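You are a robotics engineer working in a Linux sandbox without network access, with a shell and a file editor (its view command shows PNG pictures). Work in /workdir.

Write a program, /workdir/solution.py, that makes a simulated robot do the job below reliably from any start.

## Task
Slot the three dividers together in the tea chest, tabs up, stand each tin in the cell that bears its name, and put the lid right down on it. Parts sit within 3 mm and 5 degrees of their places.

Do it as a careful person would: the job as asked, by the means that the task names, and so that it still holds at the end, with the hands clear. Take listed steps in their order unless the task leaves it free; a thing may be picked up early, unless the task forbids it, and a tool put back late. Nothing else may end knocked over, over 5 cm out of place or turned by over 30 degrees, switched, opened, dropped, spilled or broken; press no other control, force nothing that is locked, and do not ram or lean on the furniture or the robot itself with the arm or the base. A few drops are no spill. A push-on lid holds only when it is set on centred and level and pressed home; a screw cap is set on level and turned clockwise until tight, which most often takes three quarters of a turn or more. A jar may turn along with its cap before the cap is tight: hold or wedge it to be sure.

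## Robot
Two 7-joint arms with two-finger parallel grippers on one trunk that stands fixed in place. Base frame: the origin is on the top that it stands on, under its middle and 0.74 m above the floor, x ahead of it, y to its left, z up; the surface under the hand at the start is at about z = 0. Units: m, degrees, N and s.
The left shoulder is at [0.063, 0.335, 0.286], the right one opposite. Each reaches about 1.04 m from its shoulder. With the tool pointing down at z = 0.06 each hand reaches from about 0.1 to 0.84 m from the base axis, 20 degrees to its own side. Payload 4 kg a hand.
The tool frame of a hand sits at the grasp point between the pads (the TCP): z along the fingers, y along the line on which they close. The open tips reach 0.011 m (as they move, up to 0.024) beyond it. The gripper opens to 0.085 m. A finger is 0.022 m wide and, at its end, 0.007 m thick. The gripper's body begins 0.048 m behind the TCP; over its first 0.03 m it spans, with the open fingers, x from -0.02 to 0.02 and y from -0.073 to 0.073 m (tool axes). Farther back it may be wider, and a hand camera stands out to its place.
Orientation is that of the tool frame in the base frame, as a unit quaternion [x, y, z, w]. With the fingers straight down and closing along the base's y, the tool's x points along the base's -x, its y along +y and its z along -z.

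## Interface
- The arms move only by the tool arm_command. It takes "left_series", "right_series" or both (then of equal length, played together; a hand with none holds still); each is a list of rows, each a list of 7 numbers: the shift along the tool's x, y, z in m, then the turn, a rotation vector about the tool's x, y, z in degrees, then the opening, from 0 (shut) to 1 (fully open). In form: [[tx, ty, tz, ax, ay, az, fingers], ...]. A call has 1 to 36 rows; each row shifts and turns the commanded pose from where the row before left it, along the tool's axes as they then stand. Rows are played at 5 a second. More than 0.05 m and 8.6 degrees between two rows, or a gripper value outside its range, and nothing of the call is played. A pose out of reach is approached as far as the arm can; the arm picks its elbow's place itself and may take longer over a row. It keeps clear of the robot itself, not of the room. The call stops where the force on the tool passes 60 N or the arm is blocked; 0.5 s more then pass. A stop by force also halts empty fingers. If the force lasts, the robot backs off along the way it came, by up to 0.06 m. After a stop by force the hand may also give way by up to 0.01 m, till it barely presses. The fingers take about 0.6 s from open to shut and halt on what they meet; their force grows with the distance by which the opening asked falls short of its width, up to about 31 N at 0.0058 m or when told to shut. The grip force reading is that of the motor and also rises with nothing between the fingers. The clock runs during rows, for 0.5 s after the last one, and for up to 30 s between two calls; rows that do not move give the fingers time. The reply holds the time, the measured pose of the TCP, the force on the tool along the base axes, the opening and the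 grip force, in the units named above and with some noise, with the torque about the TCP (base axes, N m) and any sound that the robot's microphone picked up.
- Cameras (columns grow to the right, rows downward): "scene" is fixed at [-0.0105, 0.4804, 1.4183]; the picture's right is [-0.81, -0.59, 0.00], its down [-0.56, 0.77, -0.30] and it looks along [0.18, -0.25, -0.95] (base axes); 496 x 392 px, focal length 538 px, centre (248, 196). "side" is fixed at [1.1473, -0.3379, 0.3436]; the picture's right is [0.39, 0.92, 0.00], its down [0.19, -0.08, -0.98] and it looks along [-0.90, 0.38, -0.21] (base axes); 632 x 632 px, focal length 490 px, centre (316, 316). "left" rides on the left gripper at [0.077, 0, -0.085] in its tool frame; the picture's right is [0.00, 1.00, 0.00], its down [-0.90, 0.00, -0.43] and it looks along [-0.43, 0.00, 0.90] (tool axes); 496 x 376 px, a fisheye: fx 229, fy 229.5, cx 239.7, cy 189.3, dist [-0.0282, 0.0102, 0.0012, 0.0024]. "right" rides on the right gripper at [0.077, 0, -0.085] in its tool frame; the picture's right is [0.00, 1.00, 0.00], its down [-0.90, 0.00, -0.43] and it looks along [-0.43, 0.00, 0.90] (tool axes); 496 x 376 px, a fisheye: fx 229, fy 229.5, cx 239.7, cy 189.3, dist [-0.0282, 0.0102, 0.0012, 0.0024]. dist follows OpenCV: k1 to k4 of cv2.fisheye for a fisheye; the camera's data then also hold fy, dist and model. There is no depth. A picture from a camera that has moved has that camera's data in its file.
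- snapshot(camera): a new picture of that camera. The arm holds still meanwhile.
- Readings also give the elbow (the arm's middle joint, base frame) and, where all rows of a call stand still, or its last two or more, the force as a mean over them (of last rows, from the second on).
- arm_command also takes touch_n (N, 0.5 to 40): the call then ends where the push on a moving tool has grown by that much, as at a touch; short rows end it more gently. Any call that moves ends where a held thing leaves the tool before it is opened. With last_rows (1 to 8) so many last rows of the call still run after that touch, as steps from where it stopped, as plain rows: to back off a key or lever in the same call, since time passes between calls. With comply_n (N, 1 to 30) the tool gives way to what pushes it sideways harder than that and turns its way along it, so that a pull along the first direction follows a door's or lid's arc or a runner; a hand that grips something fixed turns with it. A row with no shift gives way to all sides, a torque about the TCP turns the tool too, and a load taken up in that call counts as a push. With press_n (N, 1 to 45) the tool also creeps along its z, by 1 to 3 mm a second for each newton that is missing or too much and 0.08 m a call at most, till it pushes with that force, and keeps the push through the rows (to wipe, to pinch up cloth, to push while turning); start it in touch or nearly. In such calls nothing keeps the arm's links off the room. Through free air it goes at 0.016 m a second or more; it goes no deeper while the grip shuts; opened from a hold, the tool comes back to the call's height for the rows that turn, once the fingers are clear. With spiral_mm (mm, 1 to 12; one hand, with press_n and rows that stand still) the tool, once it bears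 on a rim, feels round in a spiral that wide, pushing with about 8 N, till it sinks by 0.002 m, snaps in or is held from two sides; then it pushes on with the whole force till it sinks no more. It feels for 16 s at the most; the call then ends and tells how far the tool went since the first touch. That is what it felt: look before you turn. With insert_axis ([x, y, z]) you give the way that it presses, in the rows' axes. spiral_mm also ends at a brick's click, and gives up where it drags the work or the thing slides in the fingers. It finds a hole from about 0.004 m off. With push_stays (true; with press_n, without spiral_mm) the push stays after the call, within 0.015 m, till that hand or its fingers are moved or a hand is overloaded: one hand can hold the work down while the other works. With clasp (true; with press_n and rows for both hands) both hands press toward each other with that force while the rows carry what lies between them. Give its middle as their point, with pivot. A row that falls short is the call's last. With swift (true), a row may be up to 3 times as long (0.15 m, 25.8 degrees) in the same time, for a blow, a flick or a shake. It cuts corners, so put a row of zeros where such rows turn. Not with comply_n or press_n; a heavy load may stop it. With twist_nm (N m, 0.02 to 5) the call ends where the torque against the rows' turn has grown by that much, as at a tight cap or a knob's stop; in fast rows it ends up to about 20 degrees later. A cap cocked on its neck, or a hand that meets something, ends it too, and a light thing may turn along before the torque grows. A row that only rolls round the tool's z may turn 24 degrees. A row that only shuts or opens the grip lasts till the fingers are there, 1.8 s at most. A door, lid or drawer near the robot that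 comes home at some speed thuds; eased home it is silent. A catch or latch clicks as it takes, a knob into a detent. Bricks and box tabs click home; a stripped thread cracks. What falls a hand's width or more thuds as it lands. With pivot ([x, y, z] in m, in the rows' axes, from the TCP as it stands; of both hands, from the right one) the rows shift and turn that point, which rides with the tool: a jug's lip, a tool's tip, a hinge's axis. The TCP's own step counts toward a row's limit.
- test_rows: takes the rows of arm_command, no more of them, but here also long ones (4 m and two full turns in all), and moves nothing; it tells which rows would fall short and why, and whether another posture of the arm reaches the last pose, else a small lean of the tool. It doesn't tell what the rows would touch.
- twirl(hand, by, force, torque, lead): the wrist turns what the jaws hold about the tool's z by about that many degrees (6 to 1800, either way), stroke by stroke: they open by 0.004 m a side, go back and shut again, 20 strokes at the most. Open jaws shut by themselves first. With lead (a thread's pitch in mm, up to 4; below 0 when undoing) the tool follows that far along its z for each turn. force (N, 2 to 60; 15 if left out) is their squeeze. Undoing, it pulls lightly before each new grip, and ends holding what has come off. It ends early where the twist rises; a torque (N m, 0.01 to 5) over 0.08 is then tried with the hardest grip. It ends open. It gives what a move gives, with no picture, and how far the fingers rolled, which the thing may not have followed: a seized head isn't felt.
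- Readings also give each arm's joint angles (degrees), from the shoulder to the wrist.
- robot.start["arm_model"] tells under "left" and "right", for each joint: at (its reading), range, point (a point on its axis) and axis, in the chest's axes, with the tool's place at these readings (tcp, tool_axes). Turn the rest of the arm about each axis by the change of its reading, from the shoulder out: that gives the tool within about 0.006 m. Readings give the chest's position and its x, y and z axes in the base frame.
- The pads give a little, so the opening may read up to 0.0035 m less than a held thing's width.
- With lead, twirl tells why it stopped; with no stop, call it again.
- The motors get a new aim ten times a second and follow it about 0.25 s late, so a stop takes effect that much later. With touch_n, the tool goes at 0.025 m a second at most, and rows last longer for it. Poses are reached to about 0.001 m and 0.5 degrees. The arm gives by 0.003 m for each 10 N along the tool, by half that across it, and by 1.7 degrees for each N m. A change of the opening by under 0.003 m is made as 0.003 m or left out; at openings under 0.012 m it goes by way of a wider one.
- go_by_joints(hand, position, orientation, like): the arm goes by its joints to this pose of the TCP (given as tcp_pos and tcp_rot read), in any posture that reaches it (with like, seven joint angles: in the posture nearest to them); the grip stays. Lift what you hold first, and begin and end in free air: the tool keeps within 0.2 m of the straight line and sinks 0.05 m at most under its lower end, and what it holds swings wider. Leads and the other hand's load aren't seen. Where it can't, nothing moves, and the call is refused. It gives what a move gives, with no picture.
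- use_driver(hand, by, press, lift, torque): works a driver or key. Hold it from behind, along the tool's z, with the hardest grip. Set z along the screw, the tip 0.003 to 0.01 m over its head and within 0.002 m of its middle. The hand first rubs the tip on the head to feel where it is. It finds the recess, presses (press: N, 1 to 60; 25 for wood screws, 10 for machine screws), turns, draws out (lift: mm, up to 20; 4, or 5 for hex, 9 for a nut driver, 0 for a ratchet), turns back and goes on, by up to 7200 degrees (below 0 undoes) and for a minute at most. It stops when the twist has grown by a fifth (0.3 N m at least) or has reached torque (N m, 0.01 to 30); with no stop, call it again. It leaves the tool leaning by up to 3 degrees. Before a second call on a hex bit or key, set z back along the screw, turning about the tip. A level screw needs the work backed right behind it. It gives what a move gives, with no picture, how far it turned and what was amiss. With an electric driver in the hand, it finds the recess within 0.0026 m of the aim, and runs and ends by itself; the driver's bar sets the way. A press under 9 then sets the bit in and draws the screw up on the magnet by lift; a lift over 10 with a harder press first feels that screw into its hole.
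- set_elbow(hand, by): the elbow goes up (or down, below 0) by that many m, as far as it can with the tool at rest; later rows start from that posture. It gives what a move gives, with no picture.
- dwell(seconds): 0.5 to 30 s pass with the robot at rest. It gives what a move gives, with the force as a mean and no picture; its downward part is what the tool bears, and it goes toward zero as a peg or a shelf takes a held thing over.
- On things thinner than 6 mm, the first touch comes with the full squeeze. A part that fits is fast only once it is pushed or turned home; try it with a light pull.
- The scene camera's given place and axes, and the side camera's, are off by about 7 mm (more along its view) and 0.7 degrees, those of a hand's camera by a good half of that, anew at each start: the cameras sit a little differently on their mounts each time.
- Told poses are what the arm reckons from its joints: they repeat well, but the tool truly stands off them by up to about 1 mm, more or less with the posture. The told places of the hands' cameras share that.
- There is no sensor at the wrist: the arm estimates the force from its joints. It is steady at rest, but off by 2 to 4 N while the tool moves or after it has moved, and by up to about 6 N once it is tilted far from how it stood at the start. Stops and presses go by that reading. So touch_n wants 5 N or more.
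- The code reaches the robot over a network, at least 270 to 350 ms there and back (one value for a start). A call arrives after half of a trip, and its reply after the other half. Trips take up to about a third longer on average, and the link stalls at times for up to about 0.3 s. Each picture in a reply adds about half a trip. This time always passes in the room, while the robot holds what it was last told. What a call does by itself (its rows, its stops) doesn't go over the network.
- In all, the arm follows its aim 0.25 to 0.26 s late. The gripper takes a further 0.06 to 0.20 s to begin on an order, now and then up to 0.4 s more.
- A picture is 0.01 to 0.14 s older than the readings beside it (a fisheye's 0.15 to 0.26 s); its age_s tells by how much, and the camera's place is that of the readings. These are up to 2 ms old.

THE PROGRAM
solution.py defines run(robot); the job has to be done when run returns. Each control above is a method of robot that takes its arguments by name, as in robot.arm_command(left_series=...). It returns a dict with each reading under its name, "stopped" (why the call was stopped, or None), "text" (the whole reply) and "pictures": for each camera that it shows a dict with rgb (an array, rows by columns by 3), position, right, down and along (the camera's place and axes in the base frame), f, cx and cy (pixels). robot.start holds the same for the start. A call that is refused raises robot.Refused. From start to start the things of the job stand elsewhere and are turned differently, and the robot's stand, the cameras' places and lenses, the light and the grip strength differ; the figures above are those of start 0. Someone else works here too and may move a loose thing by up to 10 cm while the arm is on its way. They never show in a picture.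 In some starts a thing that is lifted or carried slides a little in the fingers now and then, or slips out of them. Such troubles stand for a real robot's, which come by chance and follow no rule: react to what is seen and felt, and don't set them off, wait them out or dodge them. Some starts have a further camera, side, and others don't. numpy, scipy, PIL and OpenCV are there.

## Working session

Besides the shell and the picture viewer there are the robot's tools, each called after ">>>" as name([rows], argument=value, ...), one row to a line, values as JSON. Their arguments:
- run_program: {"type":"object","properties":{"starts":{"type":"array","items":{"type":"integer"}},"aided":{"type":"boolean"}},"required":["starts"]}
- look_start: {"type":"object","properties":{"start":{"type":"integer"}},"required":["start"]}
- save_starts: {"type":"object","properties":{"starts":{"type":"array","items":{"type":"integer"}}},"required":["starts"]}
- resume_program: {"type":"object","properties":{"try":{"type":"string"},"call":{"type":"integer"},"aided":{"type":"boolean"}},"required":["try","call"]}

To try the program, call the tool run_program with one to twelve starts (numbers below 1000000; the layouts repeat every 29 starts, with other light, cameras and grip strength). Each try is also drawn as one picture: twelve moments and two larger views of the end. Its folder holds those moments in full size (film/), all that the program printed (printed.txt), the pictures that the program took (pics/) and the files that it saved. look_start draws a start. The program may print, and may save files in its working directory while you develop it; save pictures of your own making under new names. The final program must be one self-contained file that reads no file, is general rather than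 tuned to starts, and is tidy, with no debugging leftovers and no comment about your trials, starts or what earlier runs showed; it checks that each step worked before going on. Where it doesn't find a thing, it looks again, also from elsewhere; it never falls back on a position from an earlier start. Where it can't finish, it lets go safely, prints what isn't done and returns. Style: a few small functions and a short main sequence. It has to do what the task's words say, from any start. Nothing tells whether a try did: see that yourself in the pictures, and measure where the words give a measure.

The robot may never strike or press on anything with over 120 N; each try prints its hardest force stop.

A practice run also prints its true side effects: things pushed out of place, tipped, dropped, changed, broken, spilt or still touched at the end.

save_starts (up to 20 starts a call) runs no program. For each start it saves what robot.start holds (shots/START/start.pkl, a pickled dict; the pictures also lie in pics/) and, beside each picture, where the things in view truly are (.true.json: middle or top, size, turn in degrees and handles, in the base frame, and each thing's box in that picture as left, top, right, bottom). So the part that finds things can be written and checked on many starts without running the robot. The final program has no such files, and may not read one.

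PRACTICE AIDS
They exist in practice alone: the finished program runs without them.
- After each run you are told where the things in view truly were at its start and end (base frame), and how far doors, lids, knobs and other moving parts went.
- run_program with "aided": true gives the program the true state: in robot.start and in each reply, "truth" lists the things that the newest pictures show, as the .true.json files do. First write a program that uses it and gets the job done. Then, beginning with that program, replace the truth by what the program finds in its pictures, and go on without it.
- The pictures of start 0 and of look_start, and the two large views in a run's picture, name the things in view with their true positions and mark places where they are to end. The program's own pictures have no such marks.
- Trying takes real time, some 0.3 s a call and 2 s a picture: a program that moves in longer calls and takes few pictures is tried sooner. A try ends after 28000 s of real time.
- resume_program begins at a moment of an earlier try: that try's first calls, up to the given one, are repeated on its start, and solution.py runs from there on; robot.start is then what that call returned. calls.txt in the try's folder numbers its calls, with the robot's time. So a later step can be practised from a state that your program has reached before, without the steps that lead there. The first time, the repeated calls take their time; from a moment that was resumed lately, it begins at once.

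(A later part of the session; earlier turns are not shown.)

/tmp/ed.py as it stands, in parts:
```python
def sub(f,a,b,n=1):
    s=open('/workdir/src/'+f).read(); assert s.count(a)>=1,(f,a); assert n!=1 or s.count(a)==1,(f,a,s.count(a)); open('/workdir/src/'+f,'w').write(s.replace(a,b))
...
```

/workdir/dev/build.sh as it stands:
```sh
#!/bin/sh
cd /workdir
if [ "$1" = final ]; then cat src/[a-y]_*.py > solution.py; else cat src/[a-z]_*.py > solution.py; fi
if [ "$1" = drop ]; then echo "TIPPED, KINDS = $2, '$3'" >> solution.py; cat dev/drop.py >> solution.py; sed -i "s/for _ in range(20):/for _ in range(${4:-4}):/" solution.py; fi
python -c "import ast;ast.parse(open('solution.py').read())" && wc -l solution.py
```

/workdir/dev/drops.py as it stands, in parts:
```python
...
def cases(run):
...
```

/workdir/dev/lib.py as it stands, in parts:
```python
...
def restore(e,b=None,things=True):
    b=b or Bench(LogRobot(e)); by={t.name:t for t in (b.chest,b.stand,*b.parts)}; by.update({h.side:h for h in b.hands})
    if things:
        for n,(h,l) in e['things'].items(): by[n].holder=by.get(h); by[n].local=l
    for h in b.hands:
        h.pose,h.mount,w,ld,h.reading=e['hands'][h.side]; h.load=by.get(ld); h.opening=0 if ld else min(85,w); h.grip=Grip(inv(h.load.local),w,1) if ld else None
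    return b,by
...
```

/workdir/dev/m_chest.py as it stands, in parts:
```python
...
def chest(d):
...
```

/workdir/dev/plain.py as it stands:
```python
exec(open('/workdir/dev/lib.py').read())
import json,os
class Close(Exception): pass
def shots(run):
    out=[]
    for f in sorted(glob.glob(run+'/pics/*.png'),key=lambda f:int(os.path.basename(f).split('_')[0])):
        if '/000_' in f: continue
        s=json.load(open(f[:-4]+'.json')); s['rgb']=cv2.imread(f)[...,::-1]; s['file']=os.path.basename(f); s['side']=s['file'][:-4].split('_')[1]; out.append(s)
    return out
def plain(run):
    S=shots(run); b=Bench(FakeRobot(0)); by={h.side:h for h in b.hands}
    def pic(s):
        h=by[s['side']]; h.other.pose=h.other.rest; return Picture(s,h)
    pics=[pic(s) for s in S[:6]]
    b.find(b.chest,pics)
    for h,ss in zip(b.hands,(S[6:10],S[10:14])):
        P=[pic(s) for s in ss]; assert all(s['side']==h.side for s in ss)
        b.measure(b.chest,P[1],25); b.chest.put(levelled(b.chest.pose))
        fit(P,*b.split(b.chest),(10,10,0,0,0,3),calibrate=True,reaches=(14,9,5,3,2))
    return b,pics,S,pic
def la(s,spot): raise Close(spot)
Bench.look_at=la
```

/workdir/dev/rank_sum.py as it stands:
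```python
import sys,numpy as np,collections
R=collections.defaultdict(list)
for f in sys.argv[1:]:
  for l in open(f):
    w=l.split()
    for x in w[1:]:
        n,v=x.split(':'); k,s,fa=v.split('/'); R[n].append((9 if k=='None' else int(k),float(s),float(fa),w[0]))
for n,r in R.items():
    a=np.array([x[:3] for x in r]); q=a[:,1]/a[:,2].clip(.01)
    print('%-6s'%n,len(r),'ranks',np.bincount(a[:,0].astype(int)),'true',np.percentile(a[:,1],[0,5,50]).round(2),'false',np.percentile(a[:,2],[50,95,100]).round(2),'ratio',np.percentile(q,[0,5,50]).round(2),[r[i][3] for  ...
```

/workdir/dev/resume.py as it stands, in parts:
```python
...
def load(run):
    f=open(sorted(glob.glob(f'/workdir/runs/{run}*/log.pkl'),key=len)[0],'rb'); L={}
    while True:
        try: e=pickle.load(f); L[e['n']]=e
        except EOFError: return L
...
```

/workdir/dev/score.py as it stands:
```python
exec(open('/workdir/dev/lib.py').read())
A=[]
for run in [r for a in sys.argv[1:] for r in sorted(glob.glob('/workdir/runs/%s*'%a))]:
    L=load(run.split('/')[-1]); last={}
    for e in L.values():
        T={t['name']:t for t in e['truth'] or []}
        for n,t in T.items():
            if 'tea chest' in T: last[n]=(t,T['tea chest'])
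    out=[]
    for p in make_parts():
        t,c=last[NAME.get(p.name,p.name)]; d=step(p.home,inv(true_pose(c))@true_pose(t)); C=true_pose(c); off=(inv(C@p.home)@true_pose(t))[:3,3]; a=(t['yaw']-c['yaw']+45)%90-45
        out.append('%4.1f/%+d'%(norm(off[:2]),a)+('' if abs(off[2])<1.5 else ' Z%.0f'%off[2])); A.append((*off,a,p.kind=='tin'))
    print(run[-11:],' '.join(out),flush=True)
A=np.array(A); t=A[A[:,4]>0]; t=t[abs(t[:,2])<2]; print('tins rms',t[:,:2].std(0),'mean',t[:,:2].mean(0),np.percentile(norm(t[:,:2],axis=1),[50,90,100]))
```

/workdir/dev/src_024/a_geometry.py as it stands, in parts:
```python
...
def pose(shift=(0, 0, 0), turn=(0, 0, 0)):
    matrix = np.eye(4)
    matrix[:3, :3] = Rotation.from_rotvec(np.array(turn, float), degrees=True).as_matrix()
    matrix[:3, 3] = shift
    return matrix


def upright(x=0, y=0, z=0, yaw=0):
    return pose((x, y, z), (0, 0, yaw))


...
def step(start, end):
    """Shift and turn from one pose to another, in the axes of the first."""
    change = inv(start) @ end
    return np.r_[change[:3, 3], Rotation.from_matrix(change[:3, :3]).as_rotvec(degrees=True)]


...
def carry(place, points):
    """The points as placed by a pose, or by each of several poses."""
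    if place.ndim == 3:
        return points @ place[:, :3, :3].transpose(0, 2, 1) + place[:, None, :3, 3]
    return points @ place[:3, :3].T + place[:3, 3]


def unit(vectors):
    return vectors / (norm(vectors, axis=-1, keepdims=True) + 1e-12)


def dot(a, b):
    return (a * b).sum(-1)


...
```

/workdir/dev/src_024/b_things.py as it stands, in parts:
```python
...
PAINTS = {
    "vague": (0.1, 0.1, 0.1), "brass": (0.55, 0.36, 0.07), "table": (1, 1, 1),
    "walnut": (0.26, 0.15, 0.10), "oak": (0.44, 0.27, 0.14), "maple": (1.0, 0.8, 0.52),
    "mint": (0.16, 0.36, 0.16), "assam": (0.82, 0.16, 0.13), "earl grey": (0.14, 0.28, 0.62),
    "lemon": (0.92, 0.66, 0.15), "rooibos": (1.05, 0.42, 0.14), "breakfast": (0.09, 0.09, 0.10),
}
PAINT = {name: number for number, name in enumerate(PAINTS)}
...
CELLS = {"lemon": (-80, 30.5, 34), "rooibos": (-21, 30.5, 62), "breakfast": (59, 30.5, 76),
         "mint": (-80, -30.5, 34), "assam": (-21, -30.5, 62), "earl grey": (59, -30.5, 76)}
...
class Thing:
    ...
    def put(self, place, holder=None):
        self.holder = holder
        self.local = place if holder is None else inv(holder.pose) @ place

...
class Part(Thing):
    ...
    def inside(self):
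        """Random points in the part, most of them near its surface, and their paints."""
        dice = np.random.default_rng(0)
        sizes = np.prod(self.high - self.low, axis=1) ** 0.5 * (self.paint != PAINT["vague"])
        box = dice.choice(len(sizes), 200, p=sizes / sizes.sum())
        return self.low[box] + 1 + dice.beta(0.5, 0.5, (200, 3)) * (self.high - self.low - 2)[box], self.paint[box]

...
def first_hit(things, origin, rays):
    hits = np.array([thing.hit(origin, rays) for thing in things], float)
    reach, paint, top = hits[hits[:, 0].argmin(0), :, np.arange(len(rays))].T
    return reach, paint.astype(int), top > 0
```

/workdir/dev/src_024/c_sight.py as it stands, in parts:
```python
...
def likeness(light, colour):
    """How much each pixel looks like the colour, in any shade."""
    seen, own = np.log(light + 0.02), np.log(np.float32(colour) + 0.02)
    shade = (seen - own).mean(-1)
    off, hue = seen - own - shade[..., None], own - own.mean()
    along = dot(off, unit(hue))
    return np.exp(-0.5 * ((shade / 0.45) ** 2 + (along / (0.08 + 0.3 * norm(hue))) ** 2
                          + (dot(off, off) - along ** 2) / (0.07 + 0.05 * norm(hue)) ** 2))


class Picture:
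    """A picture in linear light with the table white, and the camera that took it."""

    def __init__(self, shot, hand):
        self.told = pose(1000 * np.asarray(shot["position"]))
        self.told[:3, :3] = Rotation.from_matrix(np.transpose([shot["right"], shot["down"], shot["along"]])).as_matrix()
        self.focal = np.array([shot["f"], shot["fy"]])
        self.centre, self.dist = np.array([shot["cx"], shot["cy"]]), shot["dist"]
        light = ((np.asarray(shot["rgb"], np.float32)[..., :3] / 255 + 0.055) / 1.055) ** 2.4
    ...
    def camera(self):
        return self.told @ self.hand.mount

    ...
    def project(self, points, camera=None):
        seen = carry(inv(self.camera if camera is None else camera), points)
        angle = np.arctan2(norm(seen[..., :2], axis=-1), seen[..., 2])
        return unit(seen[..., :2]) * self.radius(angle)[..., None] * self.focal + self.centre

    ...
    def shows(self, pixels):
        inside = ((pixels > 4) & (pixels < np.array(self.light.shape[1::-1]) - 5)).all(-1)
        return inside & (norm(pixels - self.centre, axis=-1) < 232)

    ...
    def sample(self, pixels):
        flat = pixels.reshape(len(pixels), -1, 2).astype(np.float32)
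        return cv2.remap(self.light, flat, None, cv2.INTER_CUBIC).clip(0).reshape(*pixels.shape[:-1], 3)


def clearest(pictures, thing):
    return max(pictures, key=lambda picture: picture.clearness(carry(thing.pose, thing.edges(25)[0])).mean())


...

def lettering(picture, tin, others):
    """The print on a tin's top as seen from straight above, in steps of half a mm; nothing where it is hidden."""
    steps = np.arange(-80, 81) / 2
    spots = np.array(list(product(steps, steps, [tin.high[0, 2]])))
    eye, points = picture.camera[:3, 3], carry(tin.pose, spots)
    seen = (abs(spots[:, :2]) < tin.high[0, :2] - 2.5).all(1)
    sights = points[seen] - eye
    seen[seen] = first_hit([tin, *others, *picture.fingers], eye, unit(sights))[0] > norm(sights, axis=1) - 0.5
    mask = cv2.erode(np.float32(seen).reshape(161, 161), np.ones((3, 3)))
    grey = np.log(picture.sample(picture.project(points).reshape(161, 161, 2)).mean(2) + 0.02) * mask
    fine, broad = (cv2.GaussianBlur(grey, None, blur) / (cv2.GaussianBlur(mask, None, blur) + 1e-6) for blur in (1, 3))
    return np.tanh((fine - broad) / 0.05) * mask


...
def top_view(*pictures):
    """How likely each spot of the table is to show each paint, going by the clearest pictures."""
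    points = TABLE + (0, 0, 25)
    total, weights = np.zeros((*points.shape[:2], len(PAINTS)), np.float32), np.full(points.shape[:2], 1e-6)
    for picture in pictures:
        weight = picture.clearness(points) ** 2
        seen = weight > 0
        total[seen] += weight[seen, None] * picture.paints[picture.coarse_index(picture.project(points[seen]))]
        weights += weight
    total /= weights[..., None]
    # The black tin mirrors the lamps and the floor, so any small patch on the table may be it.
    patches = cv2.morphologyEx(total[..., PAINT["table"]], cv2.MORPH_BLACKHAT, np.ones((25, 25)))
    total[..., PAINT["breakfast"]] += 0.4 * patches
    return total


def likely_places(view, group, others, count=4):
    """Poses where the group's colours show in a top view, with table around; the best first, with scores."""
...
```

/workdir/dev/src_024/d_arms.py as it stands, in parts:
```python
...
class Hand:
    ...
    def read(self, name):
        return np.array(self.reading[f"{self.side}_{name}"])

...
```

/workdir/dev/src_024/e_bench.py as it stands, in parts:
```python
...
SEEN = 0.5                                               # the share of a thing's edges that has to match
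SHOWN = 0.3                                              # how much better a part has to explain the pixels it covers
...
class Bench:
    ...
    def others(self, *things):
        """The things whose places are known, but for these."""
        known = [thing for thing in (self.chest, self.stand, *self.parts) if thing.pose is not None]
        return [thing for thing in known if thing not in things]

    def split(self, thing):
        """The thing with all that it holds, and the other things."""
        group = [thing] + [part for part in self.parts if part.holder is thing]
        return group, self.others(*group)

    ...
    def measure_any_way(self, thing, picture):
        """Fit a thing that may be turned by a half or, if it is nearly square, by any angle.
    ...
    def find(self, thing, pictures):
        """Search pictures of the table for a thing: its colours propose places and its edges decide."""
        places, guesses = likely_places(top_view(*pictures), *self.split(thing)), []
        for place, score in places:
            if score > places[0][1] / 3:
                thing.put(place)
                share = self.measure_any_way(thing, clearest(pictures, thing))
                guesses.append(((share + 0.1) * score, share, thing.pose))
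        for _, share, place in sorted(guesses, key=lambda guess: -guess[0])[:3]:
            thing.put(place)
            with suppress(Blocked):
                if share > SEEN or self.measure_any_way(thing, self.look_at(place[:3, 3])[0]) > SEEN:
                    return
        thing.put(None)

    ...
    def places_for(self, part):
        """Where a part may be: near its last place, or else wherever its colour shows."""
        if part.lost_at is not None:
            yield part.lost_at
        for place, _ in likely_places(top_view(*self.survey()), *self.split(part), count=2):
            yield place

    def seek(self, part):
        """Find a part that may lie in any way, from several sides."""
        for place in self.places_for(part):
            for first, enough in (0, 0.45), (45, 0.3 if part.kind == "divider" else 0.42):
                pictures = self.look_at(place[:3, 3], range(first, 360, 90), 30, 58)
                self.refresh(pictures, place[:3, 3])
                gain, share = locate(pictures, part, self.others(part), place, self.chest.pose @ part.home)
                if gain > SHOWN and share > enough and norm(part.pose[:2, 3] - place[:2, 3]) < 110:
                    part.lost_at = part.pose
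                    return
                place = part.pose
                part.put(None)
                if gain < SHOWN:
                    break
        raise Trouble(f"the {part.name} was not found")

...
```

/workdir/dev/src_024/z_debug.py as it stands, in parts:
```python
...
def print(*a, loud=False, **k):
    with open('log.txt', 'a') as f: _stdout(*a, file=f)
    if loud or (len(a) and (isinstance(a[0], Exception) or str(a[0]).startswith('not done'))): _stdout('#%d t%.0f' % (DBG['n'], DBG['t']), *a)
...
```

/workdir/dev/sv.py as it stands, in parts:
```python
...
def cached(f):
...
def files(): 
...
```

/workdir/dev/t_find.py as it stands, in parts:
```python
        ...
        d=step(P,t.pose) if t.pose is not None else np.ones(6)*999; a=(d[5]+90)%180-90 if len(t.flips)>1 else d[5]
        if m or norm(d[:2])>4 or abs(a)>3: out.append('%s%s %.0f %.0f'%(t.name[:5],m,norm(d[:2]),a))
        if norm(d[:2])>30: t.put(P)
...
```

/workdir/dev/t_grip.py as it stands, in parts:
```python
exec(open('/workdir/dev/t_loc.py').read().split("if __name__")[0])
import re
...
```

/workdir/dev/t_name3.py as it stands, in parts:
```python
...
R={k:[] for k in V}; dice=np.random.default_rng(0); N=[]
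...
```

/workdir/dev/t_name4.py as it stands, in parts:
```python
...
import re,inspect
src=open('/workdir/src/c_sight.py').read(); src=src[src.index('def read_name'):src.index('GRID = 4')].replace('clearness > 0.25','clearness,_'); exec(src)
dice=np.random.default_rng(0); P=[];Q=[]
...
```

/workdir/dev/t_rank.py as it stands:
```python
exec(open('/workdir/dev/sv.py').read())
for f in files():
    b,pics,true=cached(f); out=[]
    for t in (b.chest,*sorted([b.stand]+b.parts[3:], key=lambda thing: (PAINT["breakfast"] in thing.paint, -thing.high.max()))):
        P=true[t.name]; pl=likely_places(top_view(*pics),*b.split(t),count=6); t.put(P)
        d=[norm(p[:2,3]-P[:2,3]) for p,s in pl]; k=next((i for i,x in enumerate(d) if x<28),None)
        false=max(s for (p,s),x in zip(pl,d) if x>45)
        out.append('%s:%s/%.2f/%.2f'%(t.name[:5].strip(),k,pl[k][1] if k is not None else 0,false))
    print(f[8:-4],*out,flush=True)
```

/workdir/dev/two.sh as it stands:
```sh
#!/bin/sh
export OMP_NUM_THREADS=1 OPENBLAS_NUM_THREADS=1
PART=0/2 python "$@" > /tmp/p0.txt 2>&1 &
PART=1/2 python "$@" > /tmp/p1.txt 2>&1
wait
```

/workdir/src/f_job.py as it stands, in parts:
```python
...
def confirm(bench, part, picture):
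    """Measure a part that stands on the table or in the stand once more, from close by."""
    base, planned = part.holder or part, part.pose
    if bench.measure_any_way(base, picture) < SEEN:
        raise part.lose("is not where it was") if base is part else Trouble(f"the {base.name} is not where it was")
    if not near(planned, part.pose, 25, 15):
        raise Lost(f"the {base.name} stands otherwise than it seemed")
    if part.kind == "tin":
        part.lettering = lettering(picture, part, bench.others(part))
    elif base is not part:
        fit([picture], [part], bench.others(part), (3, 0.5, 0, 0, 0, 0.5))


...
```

```bash
cd /workdir; python - <<'E'
exec(open('dev/ed.py').read())
sub('c_sight.py','''def lettering(picture, tin, others):''','''def is_itself(pictures, thing, others):
    """Tins of one size differ only in their paint: a tin has to show its own hue, which shade and glare leave alone."""
    if not thing.name.endswith(" tin"):
        return True
    points, seen = carry(thing.pose, thing.inside[0][thing.inside[1] == thing.paint[0]] * (0.8, 0.8, 1)), []
    for picture in pictures:
        eye, pixels = picture.camera[:3, 3], picture.project(points)
        free = first_hit(others + picture.fingers, eye, unit(points - eye))[0] > norm(points - eye, axis=1)
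        seen.extend(picture.sample(pixels)[free & picture.shows(pixels)])
    return len(seen) > 0 and min(CELLS, key=lambda name: norm(hue(seen) - hue([PAINTS[name]]))) + " tin" == thing.name


def lettering(picture, tin, others):''')
sub('c_sight.py','''class Picture:''','''def hue(colours):
    """The way in which most of the colours depart from grey: of length 1, or less where they hardly do."""
    tint = np.median(colours - np.mean(colours, 1, keepdims=True), axis=0)
    return tint / max(norm(tint), 0.09)


class Picture:''')
sub('c_sight.py','''    off, hue = seen - own - shade[..., None], own - own.mean()
    along = dot(off, unit(hue))
    return np.exp(-0.5 * ((shade / 0.45) ** 2 + (along / (0.08 + 0.3 * norm(hue))) ** 2
                          + (dot(off, off) - along ** 2) / (0.07 + 0.05 * norm(hue)) ** 2))''','''    off, tint = seen - own - shade[..., None], own - own.mean()
    along = dot(off, unit(tint))
    return np.exp(-0.5 * ((shade / 0.45) ** 2 + (along / (0.08 + 0.3 * norm(tint))) ** 2
                          + (dot(off, off) - along ** 2) / (0.07 + 0.05 * norm(tint)) ** 2))''')
E
cat > dev/t_hue.py <<'E'
exec(open('/workdir/dev/sv.py').read())
last=[None]; _h=hue
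def hue(c):
    r=_h(c)
    if len(c)>1: last[0]=r
    return r
def ang(c): return np.degrees(np.arctan2(np.sqrt(3)*(c[...,1]-c[...,2]),2*c[...,0]-c[...,1]-c[...,2]))
dice=np.random.default_rng(0); R={}
for f in files():
    b,pics,true=cached(f)
    for t in (b.chest,b.stand,*b.parts[3:]): t.put(true[t.name])
    for t in b.parts[3:-1]:
        t.put(true[t.name]@upright(*dice.normal(0,1.5,2),0,dice.normal(0,2)))
        for kind,P in ('all',pics),('one',[clearest(pics,t)]):
            ok=is_itself(P,t,b.others(t)); R.setdefault((kind,t.name),[]).append((ok,ang(last[0]),norm(last[0])))
            if not ok: print(f,kind,t.name,R[kind,t.name][-1])
for k in sorted(R):
    a=np.array(R[k]); print(k,a[:,0].mean(),np.percentile(a[:,1],[0,5,50,95,100]).round(),np.percentile(a[:,2],[0,5,50,95,100]))
E
time sh dev/two.sh dev/t_hue.py; cat /tmp/p0.txt /tmp/p1.txt
```

```text
/tmp/sv/020_start87.pkl one breakfast tin (False, np.float64(-141.8936484738111), np.float32(0.5691286))
('all', 'assam tin') 1.0 [2. 3. 4. 5. 6.] [1. 1. 1. 1. 1.]
('all', 'breakfast tin') 1.0 [-157. -142.  -43.   27.   29.] [0.01 0.02 0.05 0.15 0.2 ]
('all', 'earl grey tin') 1.0 [-138. -138. -137. -136. -135.] [1. 1. 1. 1. 1.]
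('all', 'lemon tin') 1.0 [36. 37. 39. 40. 40.] [1. 1. 1. 1. 1.]
('all', 'mint tin') 1.0 [105. 108. 115. 119. 123.] [0.82 0.94 1.   1.   1.  ]
('all', 'rooibos tin') 1.0 [15. 15. 16. 18. 19.] [1. 1. 1. 1. 1.]
('one', 'assam tin') 1.0 [-2.  1.  4.  5.  6.] [1. 1. 1. 1. 1.]
('one', 'breakfast tin') 0.9743589743589743 [-147. -141. -129.    1.    9.] [0.03 0.05 0.14 0.4  0.57]
('one', 'earl grey tin') 1.0 [-138. -138. -137. -136. -135.] [1. 1. 1. 1. 1.]
('one', 'lemon tin') 1.0 [37. 38. 40. 41. 41.] [1. 1. 1. 1. 1.]
('one', 'mint tin') 1.0 [107. 112. 118. 125. 127.] [1. 1. 1. 1. 1.]
('one', 'rooibos tin') 1.0 [14. 15. 17. 18. 19.] [1. 1. 1. 1. 1.]
/tmp/sv/016_start64.pkl one breakfast tin (False, np.float64(-140.63209706361533), np.float32(0.8669834))
/tmp/sv/018_start70.pkl one breakfast tin (False, np.float64(-141.04464903937736), np.float32(0.6216275))
/tmp/sv/024_start112.pkl one breakfast tin (False, np.float64(-135.05836609713245), np.float32(0.67740405))
('all', 'assam tin') 1.0 [3. 3. 4. 6. 6.] [1. 1. 1. 1. 1.]
('all', 'breakfast tin') 1.0 [-137. -136.  -16.   28.   33.] [0.01 0.02 0.05 0.22 0.25]
('all', 'earl grey tin') 1.0 [-138. -138. -137. -136. -135.] [1. 1. 1. 1. 1.]
('all', 'lemon tin') 1.0 [37. 37. 39. 40. 40.] [1. 1. 1. 1. 1.]
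('all', 'mint tin') 1.0 [106. 108. 115. 121. 125.] [0.86 0.98 1.   1.   1.  ]
('all', 'rooibos tin') 1.0 [15. 15. 16. 17. 17.] [1. 1. 1. 1. 1.]
('one', 'assam tin') 1.0 [0. 2. 4. 5. 6.] [1. 1. 1. 1. 1.]
('one', 'breakfast tin') 0.9210526315789473 [-150. -141. -133.  -13.   28.] [0.01 0.04 0.2  0.63 0.87]
('one', 'earl grey tin') 1.0 [-138. -138. -137. -136. -135.] [1. 1. 1. 1. 1.]
('one', 'lemon tin') 1.0 [37. 38. 39. 41. 45.] [1. 1. 1. 1. 1.]
('one', 'mint tin') 1.0 [110. 111. 118. 124. 125.] [0.95 1.   1.   1.   1.  ]
('one', 'rooibos tin') 1.0 [12. 13. 17. 18. 26.] [1. 1. 1. 1. 1.]
real	0m14.277s
user	0m27.604s
sys	0m0.347s
```

```bash
cd /workdir; python - <<'E'
exec(open('dev/ed.py').read())
sub('c_sight.py','''    """The way in which most of the colours depart from grey: of length 1, or less where they hardly do."""
    tint = np.median(colours - np.mean(colours, 1, keepdims=True), axis=0)
    return tint / max(norm(tint), 0.09)
''','''    """The way in which most of the colours depart from grey: nearly of length 1, or less where they hardly do."""
    tint = np.median(colours - np.mean(colours, 1, keepdims=True), axis=0)
    return tint / (norm(tint) + 0.15)
''')
sub('c_sight.py','''    total[..., PAINT["breakfast"]] += 0.4 * patches
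''','''    total[..., PAINT["breakfast"]] += 0.4 * patches
    total[..., [PAINT["lemon"], PAINT["rooibos"]]] += 0.6 * total[..., [PAINT["maple"]]]    # so pale in a glare
''')
sub('e_bench.py','''        """Search pictures of the table for a thing: its colours propose places and its edges decide."""
        places, guesses = likely_places(top_view(*pictures), *self.split(thing)), []
        for place, score in places:
            if score > places[0][1] / 3:
                thing.put(place)
                share = self.measure_any_way(thing, clearest(pictures, thing))
                guesses.append(((share + 0.1) * score, share, thing.pose))
''','''        """Search pictures of the table for a thing: its colours propose places, and its edges and hue decide."""
        places, guesses = likely_places(top_view(*pictures), *self.split(thing)), []
        for place, score in places:
            if score > places[0][1] / 3:
                thing.put(place)
                share = self.measure_any_way(thing, clearest(pictures, thing))
                if is_itself(pictures, thing, self.others(thing)):
                    guesses.append(((share + 0.1) * score, share, thing.pose))
''')
sub('e_bench.py','''*self.split(part), count=2):''','''*self.split(part), count=3):''')
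sub('e_bench.py','''                if gain > SHOWN and share > enough and norm(part.pose[:2, 3] - place[:2, 3]) < 110:
                    part.lost_at = part.pose
                    return
                place = part.pose
                part.put(None)
                if gain < SHOWN:
                    break
''','''                shown = gain > SHOWN and is_itself(pictures, part, self.others(part))
                if shown and share > enough and norm(part.pose[:2, 3] - place[:2, 3]) < 110:
                    part.lost_at = part.pose
                    return
                place = part.pose
                part.put(None)
                if not shown:
                    break
''')
sub('f_job.py','''    if bench.measure_any_way(base, picture) < SEEN:
''','''    if bench.measure_any_way(base, picture) < SEEN or not is_itself([picture], base, bench.others(base)):
''')
E
sh dev/two.sh dev/t_hue.py; cat /tmp/p0.txt /tmp/p1.txt | cut -c1-150;  sh dev/two.sh dev/t_rank.py; python dev/rank_sum.py /tmp/p0.txt /tmp/p1.txt; cat dev/t_loc.py
```

```text
('all', 'assam tin') 1.0 [2. 3. 4. 5. 6.] [0.68 0.68 0.73 0.76 0.76]
('all', 'breakfast tin') 1.0 [-157. -142.  -43.   27.   29.] [0.01 0.01 0.03 0.08 0.11]
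('all', 'earl grey tin') 1.0 [-138. -138. -137. -136. -135.] [0.56 0.62 0.66 0.7  0.71]
('all', 'lemon tin') 1.0 [36. 37. 39. 40. 40.] [0.73 0.74 0.77 0.78 0.78]
('all', 'mint tin') 1.0 [105. 108. 115. 119. 123.] [0.33 0.36 0.46 0.5  0.52]
('all', 'rooibos tin') 1.0 [15. 15. 16. 18. 19.] [0.71 0.73 0.77 0.79 0.8 ]
('one', 'assam tin') 1.0 [-2.  1.  4.  5.  6.] [0.63 0.69 0.74 0.76 0.77]
('one', 'breakfast tin') 1.0 [-147. -141. -129.    1.    9.] [0.02 0.03 0.08 0.19 0.25]
('one', 'earl grey tin') 1.0 [-138. -138. -137. -136. -135.] [0.67 0.67 0.71 0.74 0.75]
('one', 'lemon tin') 1.0 [37. 38. 40. 41. 41.] [0.65 0.71 0.76 0.79 0.82]
('one', 'mint tin') 1.0 [107. 112. 118. 125. 127.] [0.38 0.4  0.48 0.54 0.55]
('one', 'rooibos tin') 1.0 [14. 15. 17. 18. 19.] [0.73 0.74 0.78 0.8  0.81]
('all', 'assam tin') 1.0 [3. 3. 4. 6. 6.] [0.68 0.7  0.73 0.75 0.76]
('all', 'breakfast tin') 1.0 [-137. -136.  -16.   28.   33.] [0.01 0.01 0.03 0.12 0.13]
('all', 'earl grey tin') 1.0 [-138. -138. -137. -136. -135.] [0.57 0.61 0.65 0.69 0.71]
('all', 'lemon tin') 1.0 [37. 37. 39. 40. 40.] [0.69 0.73 0.76 0.78 0.78]
('all', 'mint tin') 1.0 [106. 108. 115. 121. 125.] [0.34 0.37 0.45 0.5  0.51]
('all', 'rooibos tin') 1.0 [15. 15. 16. 17. 17.] [0.7  0.73 0.76 0.78 0.8 ]
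('one', 'assam tin') 1.0 [0. 2. 4. 5. 6.] [0.67 0.69 0.74 0.76 0.77]
('one', 'breakfast tin') 1.0 [-150. -141. -133.  -13.   28.] [0.01 0.03 0.11 0.27 0.34]
('one', 'earl grey tin') 1.0 [-138. -138. -137. -136. -135.] [0.63 0.65 0.71 0.75 0.75]
('one', 'lemon tin') 1.0 [37. 38. 39. 41. 45.] [0.64 0.7  0.76 0.79 0.8 ]
('one', 'mint tin') 1.0 [110. 111. 118. 124. 125.] [0.36 0.41 0.48 0.52 0.53]
('one', 'rooibos tin') 1.0 [12. 13. 17. 18. 26.] [0.63 0.72 0.78 0.8  0.81]
chest  77 ranks [77] true [0.39 0.44 0.48] false [0.17 0.2  0.2 ] ratio [2.26 2.36 2.88] ['017_start69', '014_start6', '023_start111']
lid    77 ranks [77] true [0.26 0.31 0.48] false [0.29 0.36 0.4 ] ratio [1.11 1.24 1.61] ['024_start114', '019_start86', '024_start115']
stand  77 ranks [76  0  0  0  0  0  0  0  0  1] true [0.   0.21 0.28] false [0.15 0.18 0.18] ratio [0.   1.48 1.8 ] ['018_start74', '024_start113', '019_start84']
lemon  77 ranks [77] true [0.32 0.53 0.69] false [0.17 0.23 0.29] ratio [1.39 2.49 3.82] ['016_start60', '021_start97', '014_start4']
rooib  77 ranks [77] true [0.36 0.44 0.58] false [0.23 0.31 0.34] ratio [1.29 1.51 2.55] ['024_start123', '024_start120', '020_start77']
mint   77 ranks [60 17] true [0.52 0.6  0.66] false [0.53 0.74 0.79] ratio [0.79 0.85 1.25] ['014_start6', '021_start92', '021_start91']
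assam  77 ranks [77] true [0.45 0.56 0.68] false [0.16 0.2  0.27] ratio [1.85 3.4  4.31] ['016_start60', '024_start116', '024_start112']
earl   77 ranks [77] true [0.71 0.76 0.84] false [0.51 0.71 0.73] ratio [1.05 1.1  1.63] ['021_start99', '021_start100', '018_start71']
break  77 ranks [61 15  1] true [0.23 0.36 0.54] false [0.37 0.57 0.6 ] ratio [0.55 0.83 1.59] ['014_start6', '021_start92', '024_start120']
"""t_loc.py [-f filter] RUN... : locate on the first seek after each slip"""
exec(open('/workdir/dev/lib.py').read())
from drops import cases
def seeks(run,flt=''):
    L=load(run); K=sorted(L)
    for s,l in cases(run):
        name=l[8:].split(' [')[0]
        if flt not in name and flt!=str(s[0]): continue
        s=s[:4]; b,by=restore(L[s[0]]); p=by[name]; pics=[picture(L[k],b) for k in s]
        last=L[s[0]]['extra']['lost'][name]; p.put(None)
        if last.shape==(3,):
            prev=max(k for k in K if k<s[0]); _,by0=restore(L[prev]); R=by0[name].pose
            R=np.eye(4) if R is None else R
            if last[2]>20 and norm(last[:2]-b.chest.pose[:2,3])<100: R=b.chest.pose@p.home
            last=np.r_[np.c_[R[:3,:3],last],[[0,0,0,1]]]
        T=truths({j:L[j] for j in s}).get(NAME.get(name,name))
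        yield s[0],b,p,pics,last,T
if __name__=='__main__':
  a=sys.argv[1:]; flt=''
  if a[0]=='-f': flt=a[1]; a=a[2:]
  out={}
  for run in a:
    for n,b,p,pics,last,T in seeks(run,flt):
        t0=time.time(); g,s=locate(pics,p,b.others(p),last,b.chest.pose@p.home); P=p.pose
        lo=carry(P,p.edges(5)[0]); c=carry(P,(p.low.min(0)+p.high.max(0))/2)
        tr='' if T is None else 'off %s foot %.1f/%.0f tilt %.0f/%s'%((c-1e3*np.array(T['centre']))[:2].round(),lo[:,2].min(),1e3*T['foot_top_z'][0],np.degrees(np.arccos(P[2,2].clip(-1,1))),T['tilt'])
        print(run[4:],n,p.name[:6],'gain %.2f share %.2f'%(g,s),tr,'%.0fs'%(time.time()-t0),flush=True)
        pickle.dump(P,open(f'/tmp/loc_{run}_{n}.pkl','wb'))
```

```bash
cd /workdir; cat > dev/t_find2.py <<'E'
exec(open('/workdir/dev/sv.py').read())
for f in files():
    b,pics,true=cached(f); out=[]; t0=time.time()
    for t in (b.chest,*sorted([b.stand]+b.parts[3:], key=lambda thing: (PAINT["breakfast"] in thing.paint, -thing.high.max()))):
        P=true[t.name]; m=''
        try: b.find(t,pics)
        except Close: m='?'
        d=step(P,t.pose) if t.pose is not None else np.ones(6)*999; a=(d[5]+90)%180-90 if len(t.flips)>1 else d[5]
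        if m or norm(d[:2])>5 or abs(a)>4: out.append('%s%s %.0f %.0f'%(t.name[:5],m,norm(d[:2]),a))
        if norm(d[:2])>30: t.put(P)
    print(f[8:-4],' | '.join(out),'%.0fs'%(time.time()-t0),flush=True)
E
cat > /tmp/a.py <<'E'
__name__='x'
exec(open('/workdir/dev/t_loc.py').read())
last=[None]; _h=hue
def hue(c):
    r=_h(c)
    if len(c)>1: last[0]=(len(c),r)
    return r
def ang(c): return np.degrees(np.arctan2(np.sqrt(3)*(c[...,1]-c[...,2]),2*c[...,0]-c[...,1]-c[...,2]))
for run in sorted(glob.glob('/workdir/runs/01[4-9]*/log.pkl')+glob.glob('/workdir/runs/02*/log.pkl')):
    run=run.split('/')[-2]; L=load(run)
    for s,l in cases(run):
        name=l[8:].split(' [')[0]
        if 'tin' not in name: continue
        nxt=min([k for k in L if k>s[-1]],default=None)
        if nxt is None: continue
        b,by=restore(L[nxt]); P=by[name].pose
        if P is None or by[name].holder is not None: continue
        b,by=restore(L[s[-4:][0]]); pics=[picture(L[k],b) for k in s[-4:]]; p=by[name]; p.put(P)
        ok=is_itself(pics,p,b.others(p)); print(run,s[0],name[:6],ok,last[0][0],'%.0f %.2f'%(ang(last[0][1]),norm(last[0][1])),'up %.1f'%P[2,2],'inchest' if norm(P[:2,3]-b.chest.pose[:2,3])<110 else '',flush=True)
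E
export OMP_NUM_THREADS=1 OPENBLAS_NUM_THREADS=1; python /tmp/a.py; (nohup python dev/t_find2.py > /tmp/find2.txt 2>&1 &) ; sh dev/build.sh
```

```text
015_start10 116 lemon  True 596 41 0.80 up -0.0 
015_start10 133 lemon  True 596 41 0.79 up 0.0 
015_start10 174 lemon  True 441 39 0.72 up 1.0 inchest
015_start10 201 lemon  True 442 39 0.72 up 1.0 inchest
015_start10 307 rooibo True 504 15 0.74 up 1.0 inchest
015_start10 343 breakf True 636 -122 0.04 up -0.7 
015_start11 162 rooibo True 505 15 0.73 up 1.0 inchest
015_start11 189 rooibo True 530 15 0.74 up 1.0 inchest
015_start11 230 breakf True 622 -138 0.10 up 1.0 inchest
015_start11 267 mint t True 596 123 0.44 up 1.0 
015_start11 306 assam  True 524 -1 0.67 up 1.0 inchest
015_start11 342 earl g True 586 -138 0.68 up 1.0 inchest
015_start12 108 lemon  True 562 38 0.72 up 1.0 inchest
015_start12 146 rooibo True 620 15 0.74 up 1.0 
015_start12 182 breakf True 637 -127 0.06 up 1.0 
015_start12 223 mint t True 596 122 0.42 up 1.0 
015_start12 260 assam  True 628 3 0.69 up 1.0 
015_start9 97 lemon  True 596 40 0.79 up 0.0 
015_start9 249 breakf True 652 -123 0.05 up 1.0 
015_start9 285 mint t True 590 126 0.44 up 1.0 
015_start9 322 assam  True 587 2 0.72 up 1.0 inchest
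016_start58 91 lemon  True 596 39 0.76 up 1.0 
016_start59 140 mint t True 596 125 0.47 up 1.0 
016_start60 118 lemon  True 596 36 0.76 up 1.0 
016_start60 200 assam  True 621 5 0.74 up 1.0 
016_start60 218 assam  True 628 6 0.73 up 1.0 
016_start63 94 lemon  True 596 39 0.73 up 1.0 
016_start65 117 rooibo True 594 17 0.75 up 1.0 
017_start66 98 lemon  True 596 39 0.75 up 1.0 
017_start67 131 lemon  True 596 39 0.78 up 1.0 
017_start67 203 breakf True 652 -36 0.02 up 1.0 
017_start67 248 mint t True 596 118 0.47 up 1.0 
017_start68 100 lemon  True 596 37 0.75 up 1.0 
017_start68 118 lemon  True 596 38 0.76 up 1.0 
017_start69 93 lemon  True 596 37 0.76 up 1.0 
018_start74 136 breakf True 649 -127 0.04 up 1.0 
019_start82 141 breakf True 634 -93 0.02 up 1.0 
019_start86 111 rooibo True 628 16 0.78 up 1.0 
019_start86 203 earl g True 652 -137 0.67 up 1.0 
020_start87 166 mint t True 588 115 0.42 up 1.0 
020_start88 114 lemon  True 596 39 0.76 up 1.0 
020_start88 219 assam  True 628 4 0.73 up 1.0 
020_start89 91 lemon  True 596 40 0.73 up 1.0 
021_start100 148 mint t True 596 125 0.59 up -0.0 
021_start100 232 assam  True 628 6 0.72 up 1.0 
021_start100 250 assam  True 628 6 0.72 up 1.0 
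021_start100 268 assam  True 628 7 0.71 up 1.0 
021_start93 182 assam  True 627 4 0.67 up 1.0 
021_start94 148 breakf True 633 -130 0.09 up -0.0 
021_start98 214 earl g True 642 -137 0.70 up 1.0 
021_start99 206 earl g True 652 -137 0.65 up 1.0 
022_start102 96 lemon  True 596 41 0.78 up 0.0 
022_start102 162 rooibo True 598 16 0.81 up 0.6 inchest
022_start102 200 breakf True 652 -137 0.08 up 1.0 
022_start102 241 mint t True 478 127 0.61 up 0.0 
022_start102 306 assam  True 628 3 0.69 up 1.0 
022_start102 346 earl g True 652 -138 0.67 up 1.0 
022_start103 100 lemon  True 596 39 0.75 up 1.0 
022_start103 167 rooibo True 628 15 0.78 up -0.0 
022_start103 219 breakf True 652 -132 0.06 up 1.0 
022_start103 265 mint t True 596 119 0.43 up 1.0 
022_start103 305 assam  True 628 3 0.71 up 1.0 
022_start103 342 earl g True 652 -137 0.68 up 1.0 
022_start104 95 lemon  True 596 38 0.76 up 1.0 
022_start104 133 rooibo True 520 14 0.72 up 1.0 inchest
022_start104 180 breakf True 652 -107 0.05 up 1.0 
022_start104 217 mint t True 576 116 0.48 up 1.0 
022_start104 258 assam  True 628 3 0.75 up -0.0 
022_start105 121 lemon  True 596 39 0.76 up -0.0 
022_start105 175 rooibo True 588 16 0.77 up 1.0 
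022_start105 265 mint t True 553 132 0.54 up 0.0 
022_start105 315 assam  True 628 2 0.74 up 0.0 
1681 solution.py
```

>>> run_program(starts=[120,114,115], aided=true)

```text
start 120: the program ran to its end; ended at 709 s after 218 calls; force stops 0; side effects: none; picture: runs/026_start120/film.png
truly, at the start (base frame, m): tea chest middle [0.314, -0.006, 0.027], turned -82.0 degrees; mint tin middle [0.281, 0.279, 0.031], turned 141.0 degrees; assam tin middle [0.384, 0.321, 0.031], turned 73.0 degrees; earl grey tin middle [0.225, 0.176, 0.031], turned 47.0 degrees; lemon tin middle [0.527, 0.13, 0.031], turned -110.0 degrees; rooibos tin middle [0.335, 0.185, 0.031], turned 122.0 degrees; breakfast tin middle [0.456, 0.451, 0.031], turned -5.0 degrees; twin tab divider middle [0.219, -0.228, 0.035], turned -169.0 degrees; long divider middle [0.21, -0.184, 0.035], turned -169.0 degrees; middle tab divider middle [0.227, -0.272, 0.035], turned -169.0 degrees; tea chest lid middle [0.296, -0.45, 0.028], turned 47.0 degrees; divider stand middle [0.219, -0.228, 0.011], turned 101.0 degrees
truly, at the end (base frame, m): tea chest middle [0.314, -0.006, 0.027], turned -82.0 degrees; mint tin middle [0.275, 0.07, 0.041], turned -83.0 degrees; assam tin middle [0.281, 0.011, 0.041], turned -82.0 degrees; earl grey tin middle [0.293, -0.068, 0.041], turned 98.0 degrees; lemon tin middle [0.334, 0.078, 0.041], turned 98.0 degrees; rooibos tin middle [0.341, 0.019, 0.041], turned -82.0 degrees; breakfast tin middle [0.352, -0.061, 0.041], turned -83.0 degrees; twin tab divider middle [0.307, 0.051, 0.039], turned 8.0 degrees; long divider middle [0.314, -0.006, 0.039], turned -82.0 degrees; middle tab divider middle [0.316, -0.022, 0.039],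 turned 8.0 degrees; tea chest lid middle [0.313, -0.006, 0.074], turned -82.0 degrees; mug middle [0.06, -0.55, 0.048], turned -140.0 degrees; mug middle [0.06, 0.55, 0.048], turned -140.0 degrees; divider stand middle [0.219, -0.228, 0.011], turned 101.0 degrees

start 114: the program ran to its end; ended at 828 s after 261 calls; force stops 0; side effects: none; picture: runs/026_start114/film.png
truly, at the start (base frame, m): tea chest middle [0.384, -0.03, 0.027], turned 4.0 degrees; mint tin middle [0.524, -0.408, 0.031], turned 4.0 degrees; assam tin middle [0.261, -0.294, 0.031], turned 88.0 degrees; earl grey tin middle [0.449, -0.17, 0.031], turned 8.0 degrees; lemon tin middle [0.3, -0.197, 0.031], turned 99.0 degrees; rooibos tin middle [0.418, -0.277, 0.031], turned 131.0 degrees; breakfast tin middle [0.173, -0.35, 0.031], turned 57.0 degrees; twin tab divider middle [0.445, 0.151, 0.035], turned 9.0 degrees; long divider middle [0.452, 0.107, 0.035], turned 9.0 degrees; middle tab divider middle [0.439, 0.196, 0.035], turned 9.0 degrees; tea chest lid middle [0.386, 0.407, 0.028], turned -177.0 degrees; divider stand middle [0.445, 0.151, 0.011], turned -81.0 degrees; mug middle [0.59, -0.6, 0.048], turned 40.0 degrees
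truly, at the end (base frame, m): tea chest middle [0.384, -0.031, 0.027], turned 4.0 degrees; mint tin middle [0.306, -0.068, 0.041], turned -177.0 degrees; assam tin middle [0.364, -0.064, 0.041], turned 2.0 degrees; earl grey tin middle [0.445, -0.058, 0.041], turned 5.0 degrees; lemon tin middle [0.302, -0.008, 0.041], turned -176.0 degrees; rooibos tin middle [0.36, -0.002, 0.041], turned 5.0 degrees; breakfast tin middle [0.441, 0.005, 0.041], turned -175.0 degrees; twin tab divider middle [0.326, -0.035, 0.039], turned -86.0 degrees; long divider middle [0.383, -0.031, 0.039], turned 4.0 degrees; middle tab divider middle [0.399, -0.03, 0.039], turned -86.0 degrees; tea chest lid middle [0.385, -0.031, 0.074], turned -176.0 degrees; mug middle [0.59, 0.5, 0.048], turned 40.0 degrees; mug middle [0.59, -0.6, 0.048], turned 40.0 degrees; divider stand middle [0.445, 0.151, 0.011], turned -81.0 degrees
#92 t310 the lemon tin was missed by the fingers

start 115: the program ran to its end; ended at 968 s after 292 calls; force stops 0; side effects: none; picture: runs/026_start115/film.png
truly, at the start (base frame, m): tea chest middle [0.332, 0.059, 0.027], turned -89.0 degrees; mint tin middle [0.353, -0.33, 0.031], turned -58.0 degrees; assam tin middle [0.25, -0.25, 0.031], turned 32.0 degrees; earl grey tin middle [0.536, 0.011, 0.031], turned -65.0 degrees; lemon tin middle [0.17, -0.016, 0.031], turned 20.0 degrees; rooibos tin middle [0.488, -0.288, 0.031], turned -145.0 degrees; breakfast tin middle [0.25, -0.408, 0.031], turned -169.0 degrees; twin tab divider middle [0.275, 0.272, 0.035], turned 3.0 degrees; long divider middle [0.277, 0.227, 0.035], turned 3.0 degrees; middle tab divider middle [0.273, 0.317, 0.035], turned 3.0 degrees; tea chest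 lid middle [0.233, 0.499, 0.028], turned -70.0 degrees; divider stand middle [0.275, 0.272, 0.011], turned -87.0 degrees; mug middle [0.59, 0.6, 0.048], turned 40.0 degrees
truly, at the end (base frame, m): tea chest middle [0.331, 0.059, 0.027], turned -89.0 degrees; mint tin middle [0.299, 0.138, 0.041], turned 91.0 degrees; assam tin middle [0.3, 0.078, 0.041], turned -89.0 degrees; earl grey tin middle [0.302, -0.001, 0.041], turned 91.0 degrees; lemon tin middle [0.361, 0.139, 0.041], turned -89.0 degrees; rooibos tin middle [0.361, 0.081, 0.041], turned 92.0 degrees; breakfast tin middle [0.364, 0.001, 0.041], turned -88.0 degrees; twin tab divider middle [0.33, 0.117, 0.039], turned 1.0 degrees; long divider middle [0.331, 0.059, 0.039], turned -89.0 degrees; middle tab divider middle [0.331, 0.043, 0.039], turned 2.0 degrees; tea chest lid middle [0.332, 0.058, 0.074], turned -89.0 degrees; mug middle [0.59, -0.5, 0.048], turned 40.0 degrees; mug middle [0.59, 0.6, 0.048], turned 40.0 degrees; divider stand middle [0.274, 0.272, 0.011], turned -86.0 degrees
#134 t440 the breakfast tin was missed by the fingers
#261 t840 the lid is not seen in its place
```

```bash
cd /workdir; cat /tmp/find2.txt | awk 'NF>2'; wc -l /tmp/find2.txt; python dev/score.py 026; grep -n '!!' runs/026_start114/log.txt runs/026_start115/log.txt | grep -v touch_n | cut -c1-400 | head; cat runs/024_start114/printed.txt runs/024_start115/printed.txt; grep -n -B14 -A12 'lid is not seen' runs/026_start115/log.txt | cut -c1-220 | head -70
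```

```text
014_start4 rooib 13 -1 31s
014_start6 lemon? 7 -89 40s
015_start10 lemon? 12 89 30s
016_start60 lemon 8 1 41s
016_start62 rooib 13 -0 32s
017_start66 lemon 4 -76 30s
018_start71 earl ? 13 -90 29s
018_start75 lemon 7 -1 34s
019_start80 lemon 5 2 37s
020_start77 earl  11 1 41s
42 /tmp/find2.txt
26_start114  0.6/+0  1.0/+0  0.5/+0  1.8/+0  0.9/+1  1.5/+1  1.0/-1  1.6/-2  0.7/+1  1.0/+0
26_start115  0.5/+0  0.0/+0  0.6/+1  1.0/+0  0.5/+1  1.5/+1  0.5/+0  1.5/+0  0.7/+0  1.4/+0
26_start120  1.0/+0  0.0/+0  0.7/+0  1.1/+0  0.3/+0  0.9/-1  2.6/-1  0.5/+0  1.2/+0  1.0/+0
tins rms [0.65 1.03] mean [-0.09  0.19] [1.04 1.69 2.55]
the left hand did not get through
the earl grey tin is not where it was
the right hand did not get through
407-    measure chest 0.81 [329.47  58.3    0.1    0.02   0.21 -88.68] true [331.  59.] z0 yaw -89.0 tilt 0 (0.9s)
408-    measure_load lid 0.85 in hand [ 0.19 -0.05  0.52 -0.12  0.16 -0.02] true [331.  59.] z77 yaw 91.0 tilt 1 (1.3s)
409-    fit lid 0.89 [329.49  58.04  78.86   0.82  -0.83 -88.55] true [331.  59.] z77 yaw 91.0 tilt 1 (0.2s)
410-#256 t829 L arm 13 [328.9  59.2 113.8] F [-0.5, 0.4, 0.2] w24.8 q [ 17  30 -45 121  46  39 100] {'touch_n': 6} 
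411-#257 t832 L arm 18 [329.1  59.4 109. ] F [-0.4, -1.1, 0.1] w24.8 q [ 17  30 -44 122  47  38 100] {'touch_n': 6} !! stopped in row 13 (left hand): the force on the tool changed by as much as was asked; the commanded p
412-    is_seated lid True [-0.19  0.22  0.2  -0.   -0.01  0.11] true [332.  59.] z46 yaw 91.0 tilt 0 (0.0s)
413-    set_in done (2.8s)
414-#258 t835 L arm 10 [329.2  59.  108.7] F [-1.8, 1.0, 11.5] w24.8 q [ 17  30 -44 122  47  38  99] {'press_n': 14} 
415-#259 t837 L arm 2 [329.3  59.  109. ] F [-0.2, -0.8, 1.7] w35.3 q [ 17  30 -44 122  47  38 100]  
416-#260 t840 L arm 8 [329.6  59.2 159.5] F [-1.9, -1.8, 2.1] w35.3 q [ 11  25 -51 118  38  46 108]  
417-#261 snap left
418-    fit lid 0.60 [329.61  56.62  46.38   1.69  -0.8  -88.66] true [332.  58.] z46 yaw 91.0 tilt 0 (0.3s)
419-    of lid EVIDENCE 1.23 4429 (0.0s)
420-    is_seated lid False [1.56 0.01 0.29 1.72 0.4  0.01] true [332.  58.] z46 yaw 91.0 tilt 0 (0.0s)
421:   TROUBLE in leave the lid is not seen in its place
422:the lid is not seen in its place
423-#262 t846 R arm 19 [ 401.9 -499.6  271.2] F [0.7, -0.1, -1.3] w85.1 q [-45  14 -23  99   6  69  -4]  
424-#263 t853 L arm 29 [359.8  57.3 172.3] F [-1.2, 0.6, 0.5] w35.3 q [ 31  30  -7  95  -6  68 -34]  
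425-#264 snap left
426-#265 t858 L arm 16 [329.2  88.5 171.9] F [-0.2, -2.1, 4.2] w35.3 q [  39   13   10  123  -24   39 -102]  
427-#266 snap left
428-#267 t866 L arm 36 [301.4  70.6 171.7] F [-0.9, -2.0, 2.5] w35.3 q [ 30  17 -36 122  35  45  84]  
429-#268 t868 L arm 3 [298.9  57.3 171.6] F [-2.0, -0.2, 1.1] w35.3 q [ 31  17 -35 121  34  44  90]  
430-#269 snap left
431-#270 t872 L arm 15 [328.5  26.9 172.9] F [0.6, 1.1, 1.3] w35.3 q [ 44  31 -16  95  17  69  23]  
432-#271 snap left
433-    measure chest 0.46 [330.05  58.15  -3.56   0.36   0.93 -88.73] true [331.  59.] z0 yaw -89.0 tilt 0 (1.0s)
434-    locate lid [1.51 0.82] spot [329.61  56.62  46.38] centre [332.04  57.07  74.15] up [ 0. -0.  1.] x [-0.02  1.   -0.  ] true [332.  58.] z46 yaw 91.0 tilt 0 (50.6s)
```

```bash
cd /workdir; cat > /tmp/a.py <<'E'
import sys,glob,json,os
for run in sys.argv[1:]:
    fs=sorted(glob.glob(run+'/pics/*.json'),key=lambda f:int(os.path.basename(f).split('_')[0])); fs=[f for f in fs if '/000_' not in f]
    k=0; out=[]
    for l in open(run+'/calls.txt'):
        w=l.split()
        if w[-1]=='snapshot':
            s=json.load(open(fs[k])); out.append('\n%s %s %s %s |'%(w[0],w[1],os.path.basename(fs[k])[:-5],[round(1e3*x) for x in s['position']])); k+=1
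        else: out.append(w[1]+('J' if 'joints' in w[-1] else ''))
    print(run,*out)
E
python /tmp/a.py runs/024_start114 runs/024_start115 | cut -c1-110 > /tmp/o.txt; grep -n -E 'runs|35[3-6]\]' /tmp/o.txt
```

```text
1:runs/024_start114 8.0J 16.4J 19.5 
2:4 19.8 006_left [264, 635, 353] | 24.4 
3:6 24.8 009_left [246, 160, 353] | 28.2 
4:8 28.5 011_left [537, 138, 356] | 32.4 35.4 
5:11 35.7 015_right [261, -636, 355] | 40.4 
6:13 40.7 018_right [248, -160, 355] | 44.1 
7:15 44.4 020_right [537, -139, 355] | 48.2 59.3 
48:168 528.1 205_left [286, 129, 355] | 531.5 
49:170 531.8 207_left [575, 106, 355] | 535.6 538.0 
50:173 538.3 210_right [340, -622, 355] | 542.7 
51:175 543.0 212_right [285, -128, 354] | 546.5 
52:177 546.8 215_right [574, -107, 356] | 550.6 581.1 
75:runs/024_start115 8.5J 16.4J 19.5 
76:4 19.8 006_left [264, 635, 354] | 24.6 
77:6 25.0 009_left [248, 160, 353] | 28.5 
78:8 29.0 011_left [537, 141, 355] | 32.9 35.9 
79:11 36.4 015_right [262, -635, 355] | 41.1 
80:13 41.5 018_right [246, -161, 356] | 45.0 
81:15 45.4 020_right [538, -140, 354] | 49.3 59.9 
90:39 154.2 054_left [338, 622, 356] | 158.7 
91:41 159.1 057_left [288, 127, 356] | 162.6 
92:43 162.9 059_left [576, 108, 356] | 166.8 169.3 
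93:46 169.7 063_right [339, -623, 356] | 174.2 
94:48 174.6 065_right [286, -128, 355] | 178.1 
95:50 178.5 067_right [574, -106, 355] | 182.3 217.0 
```

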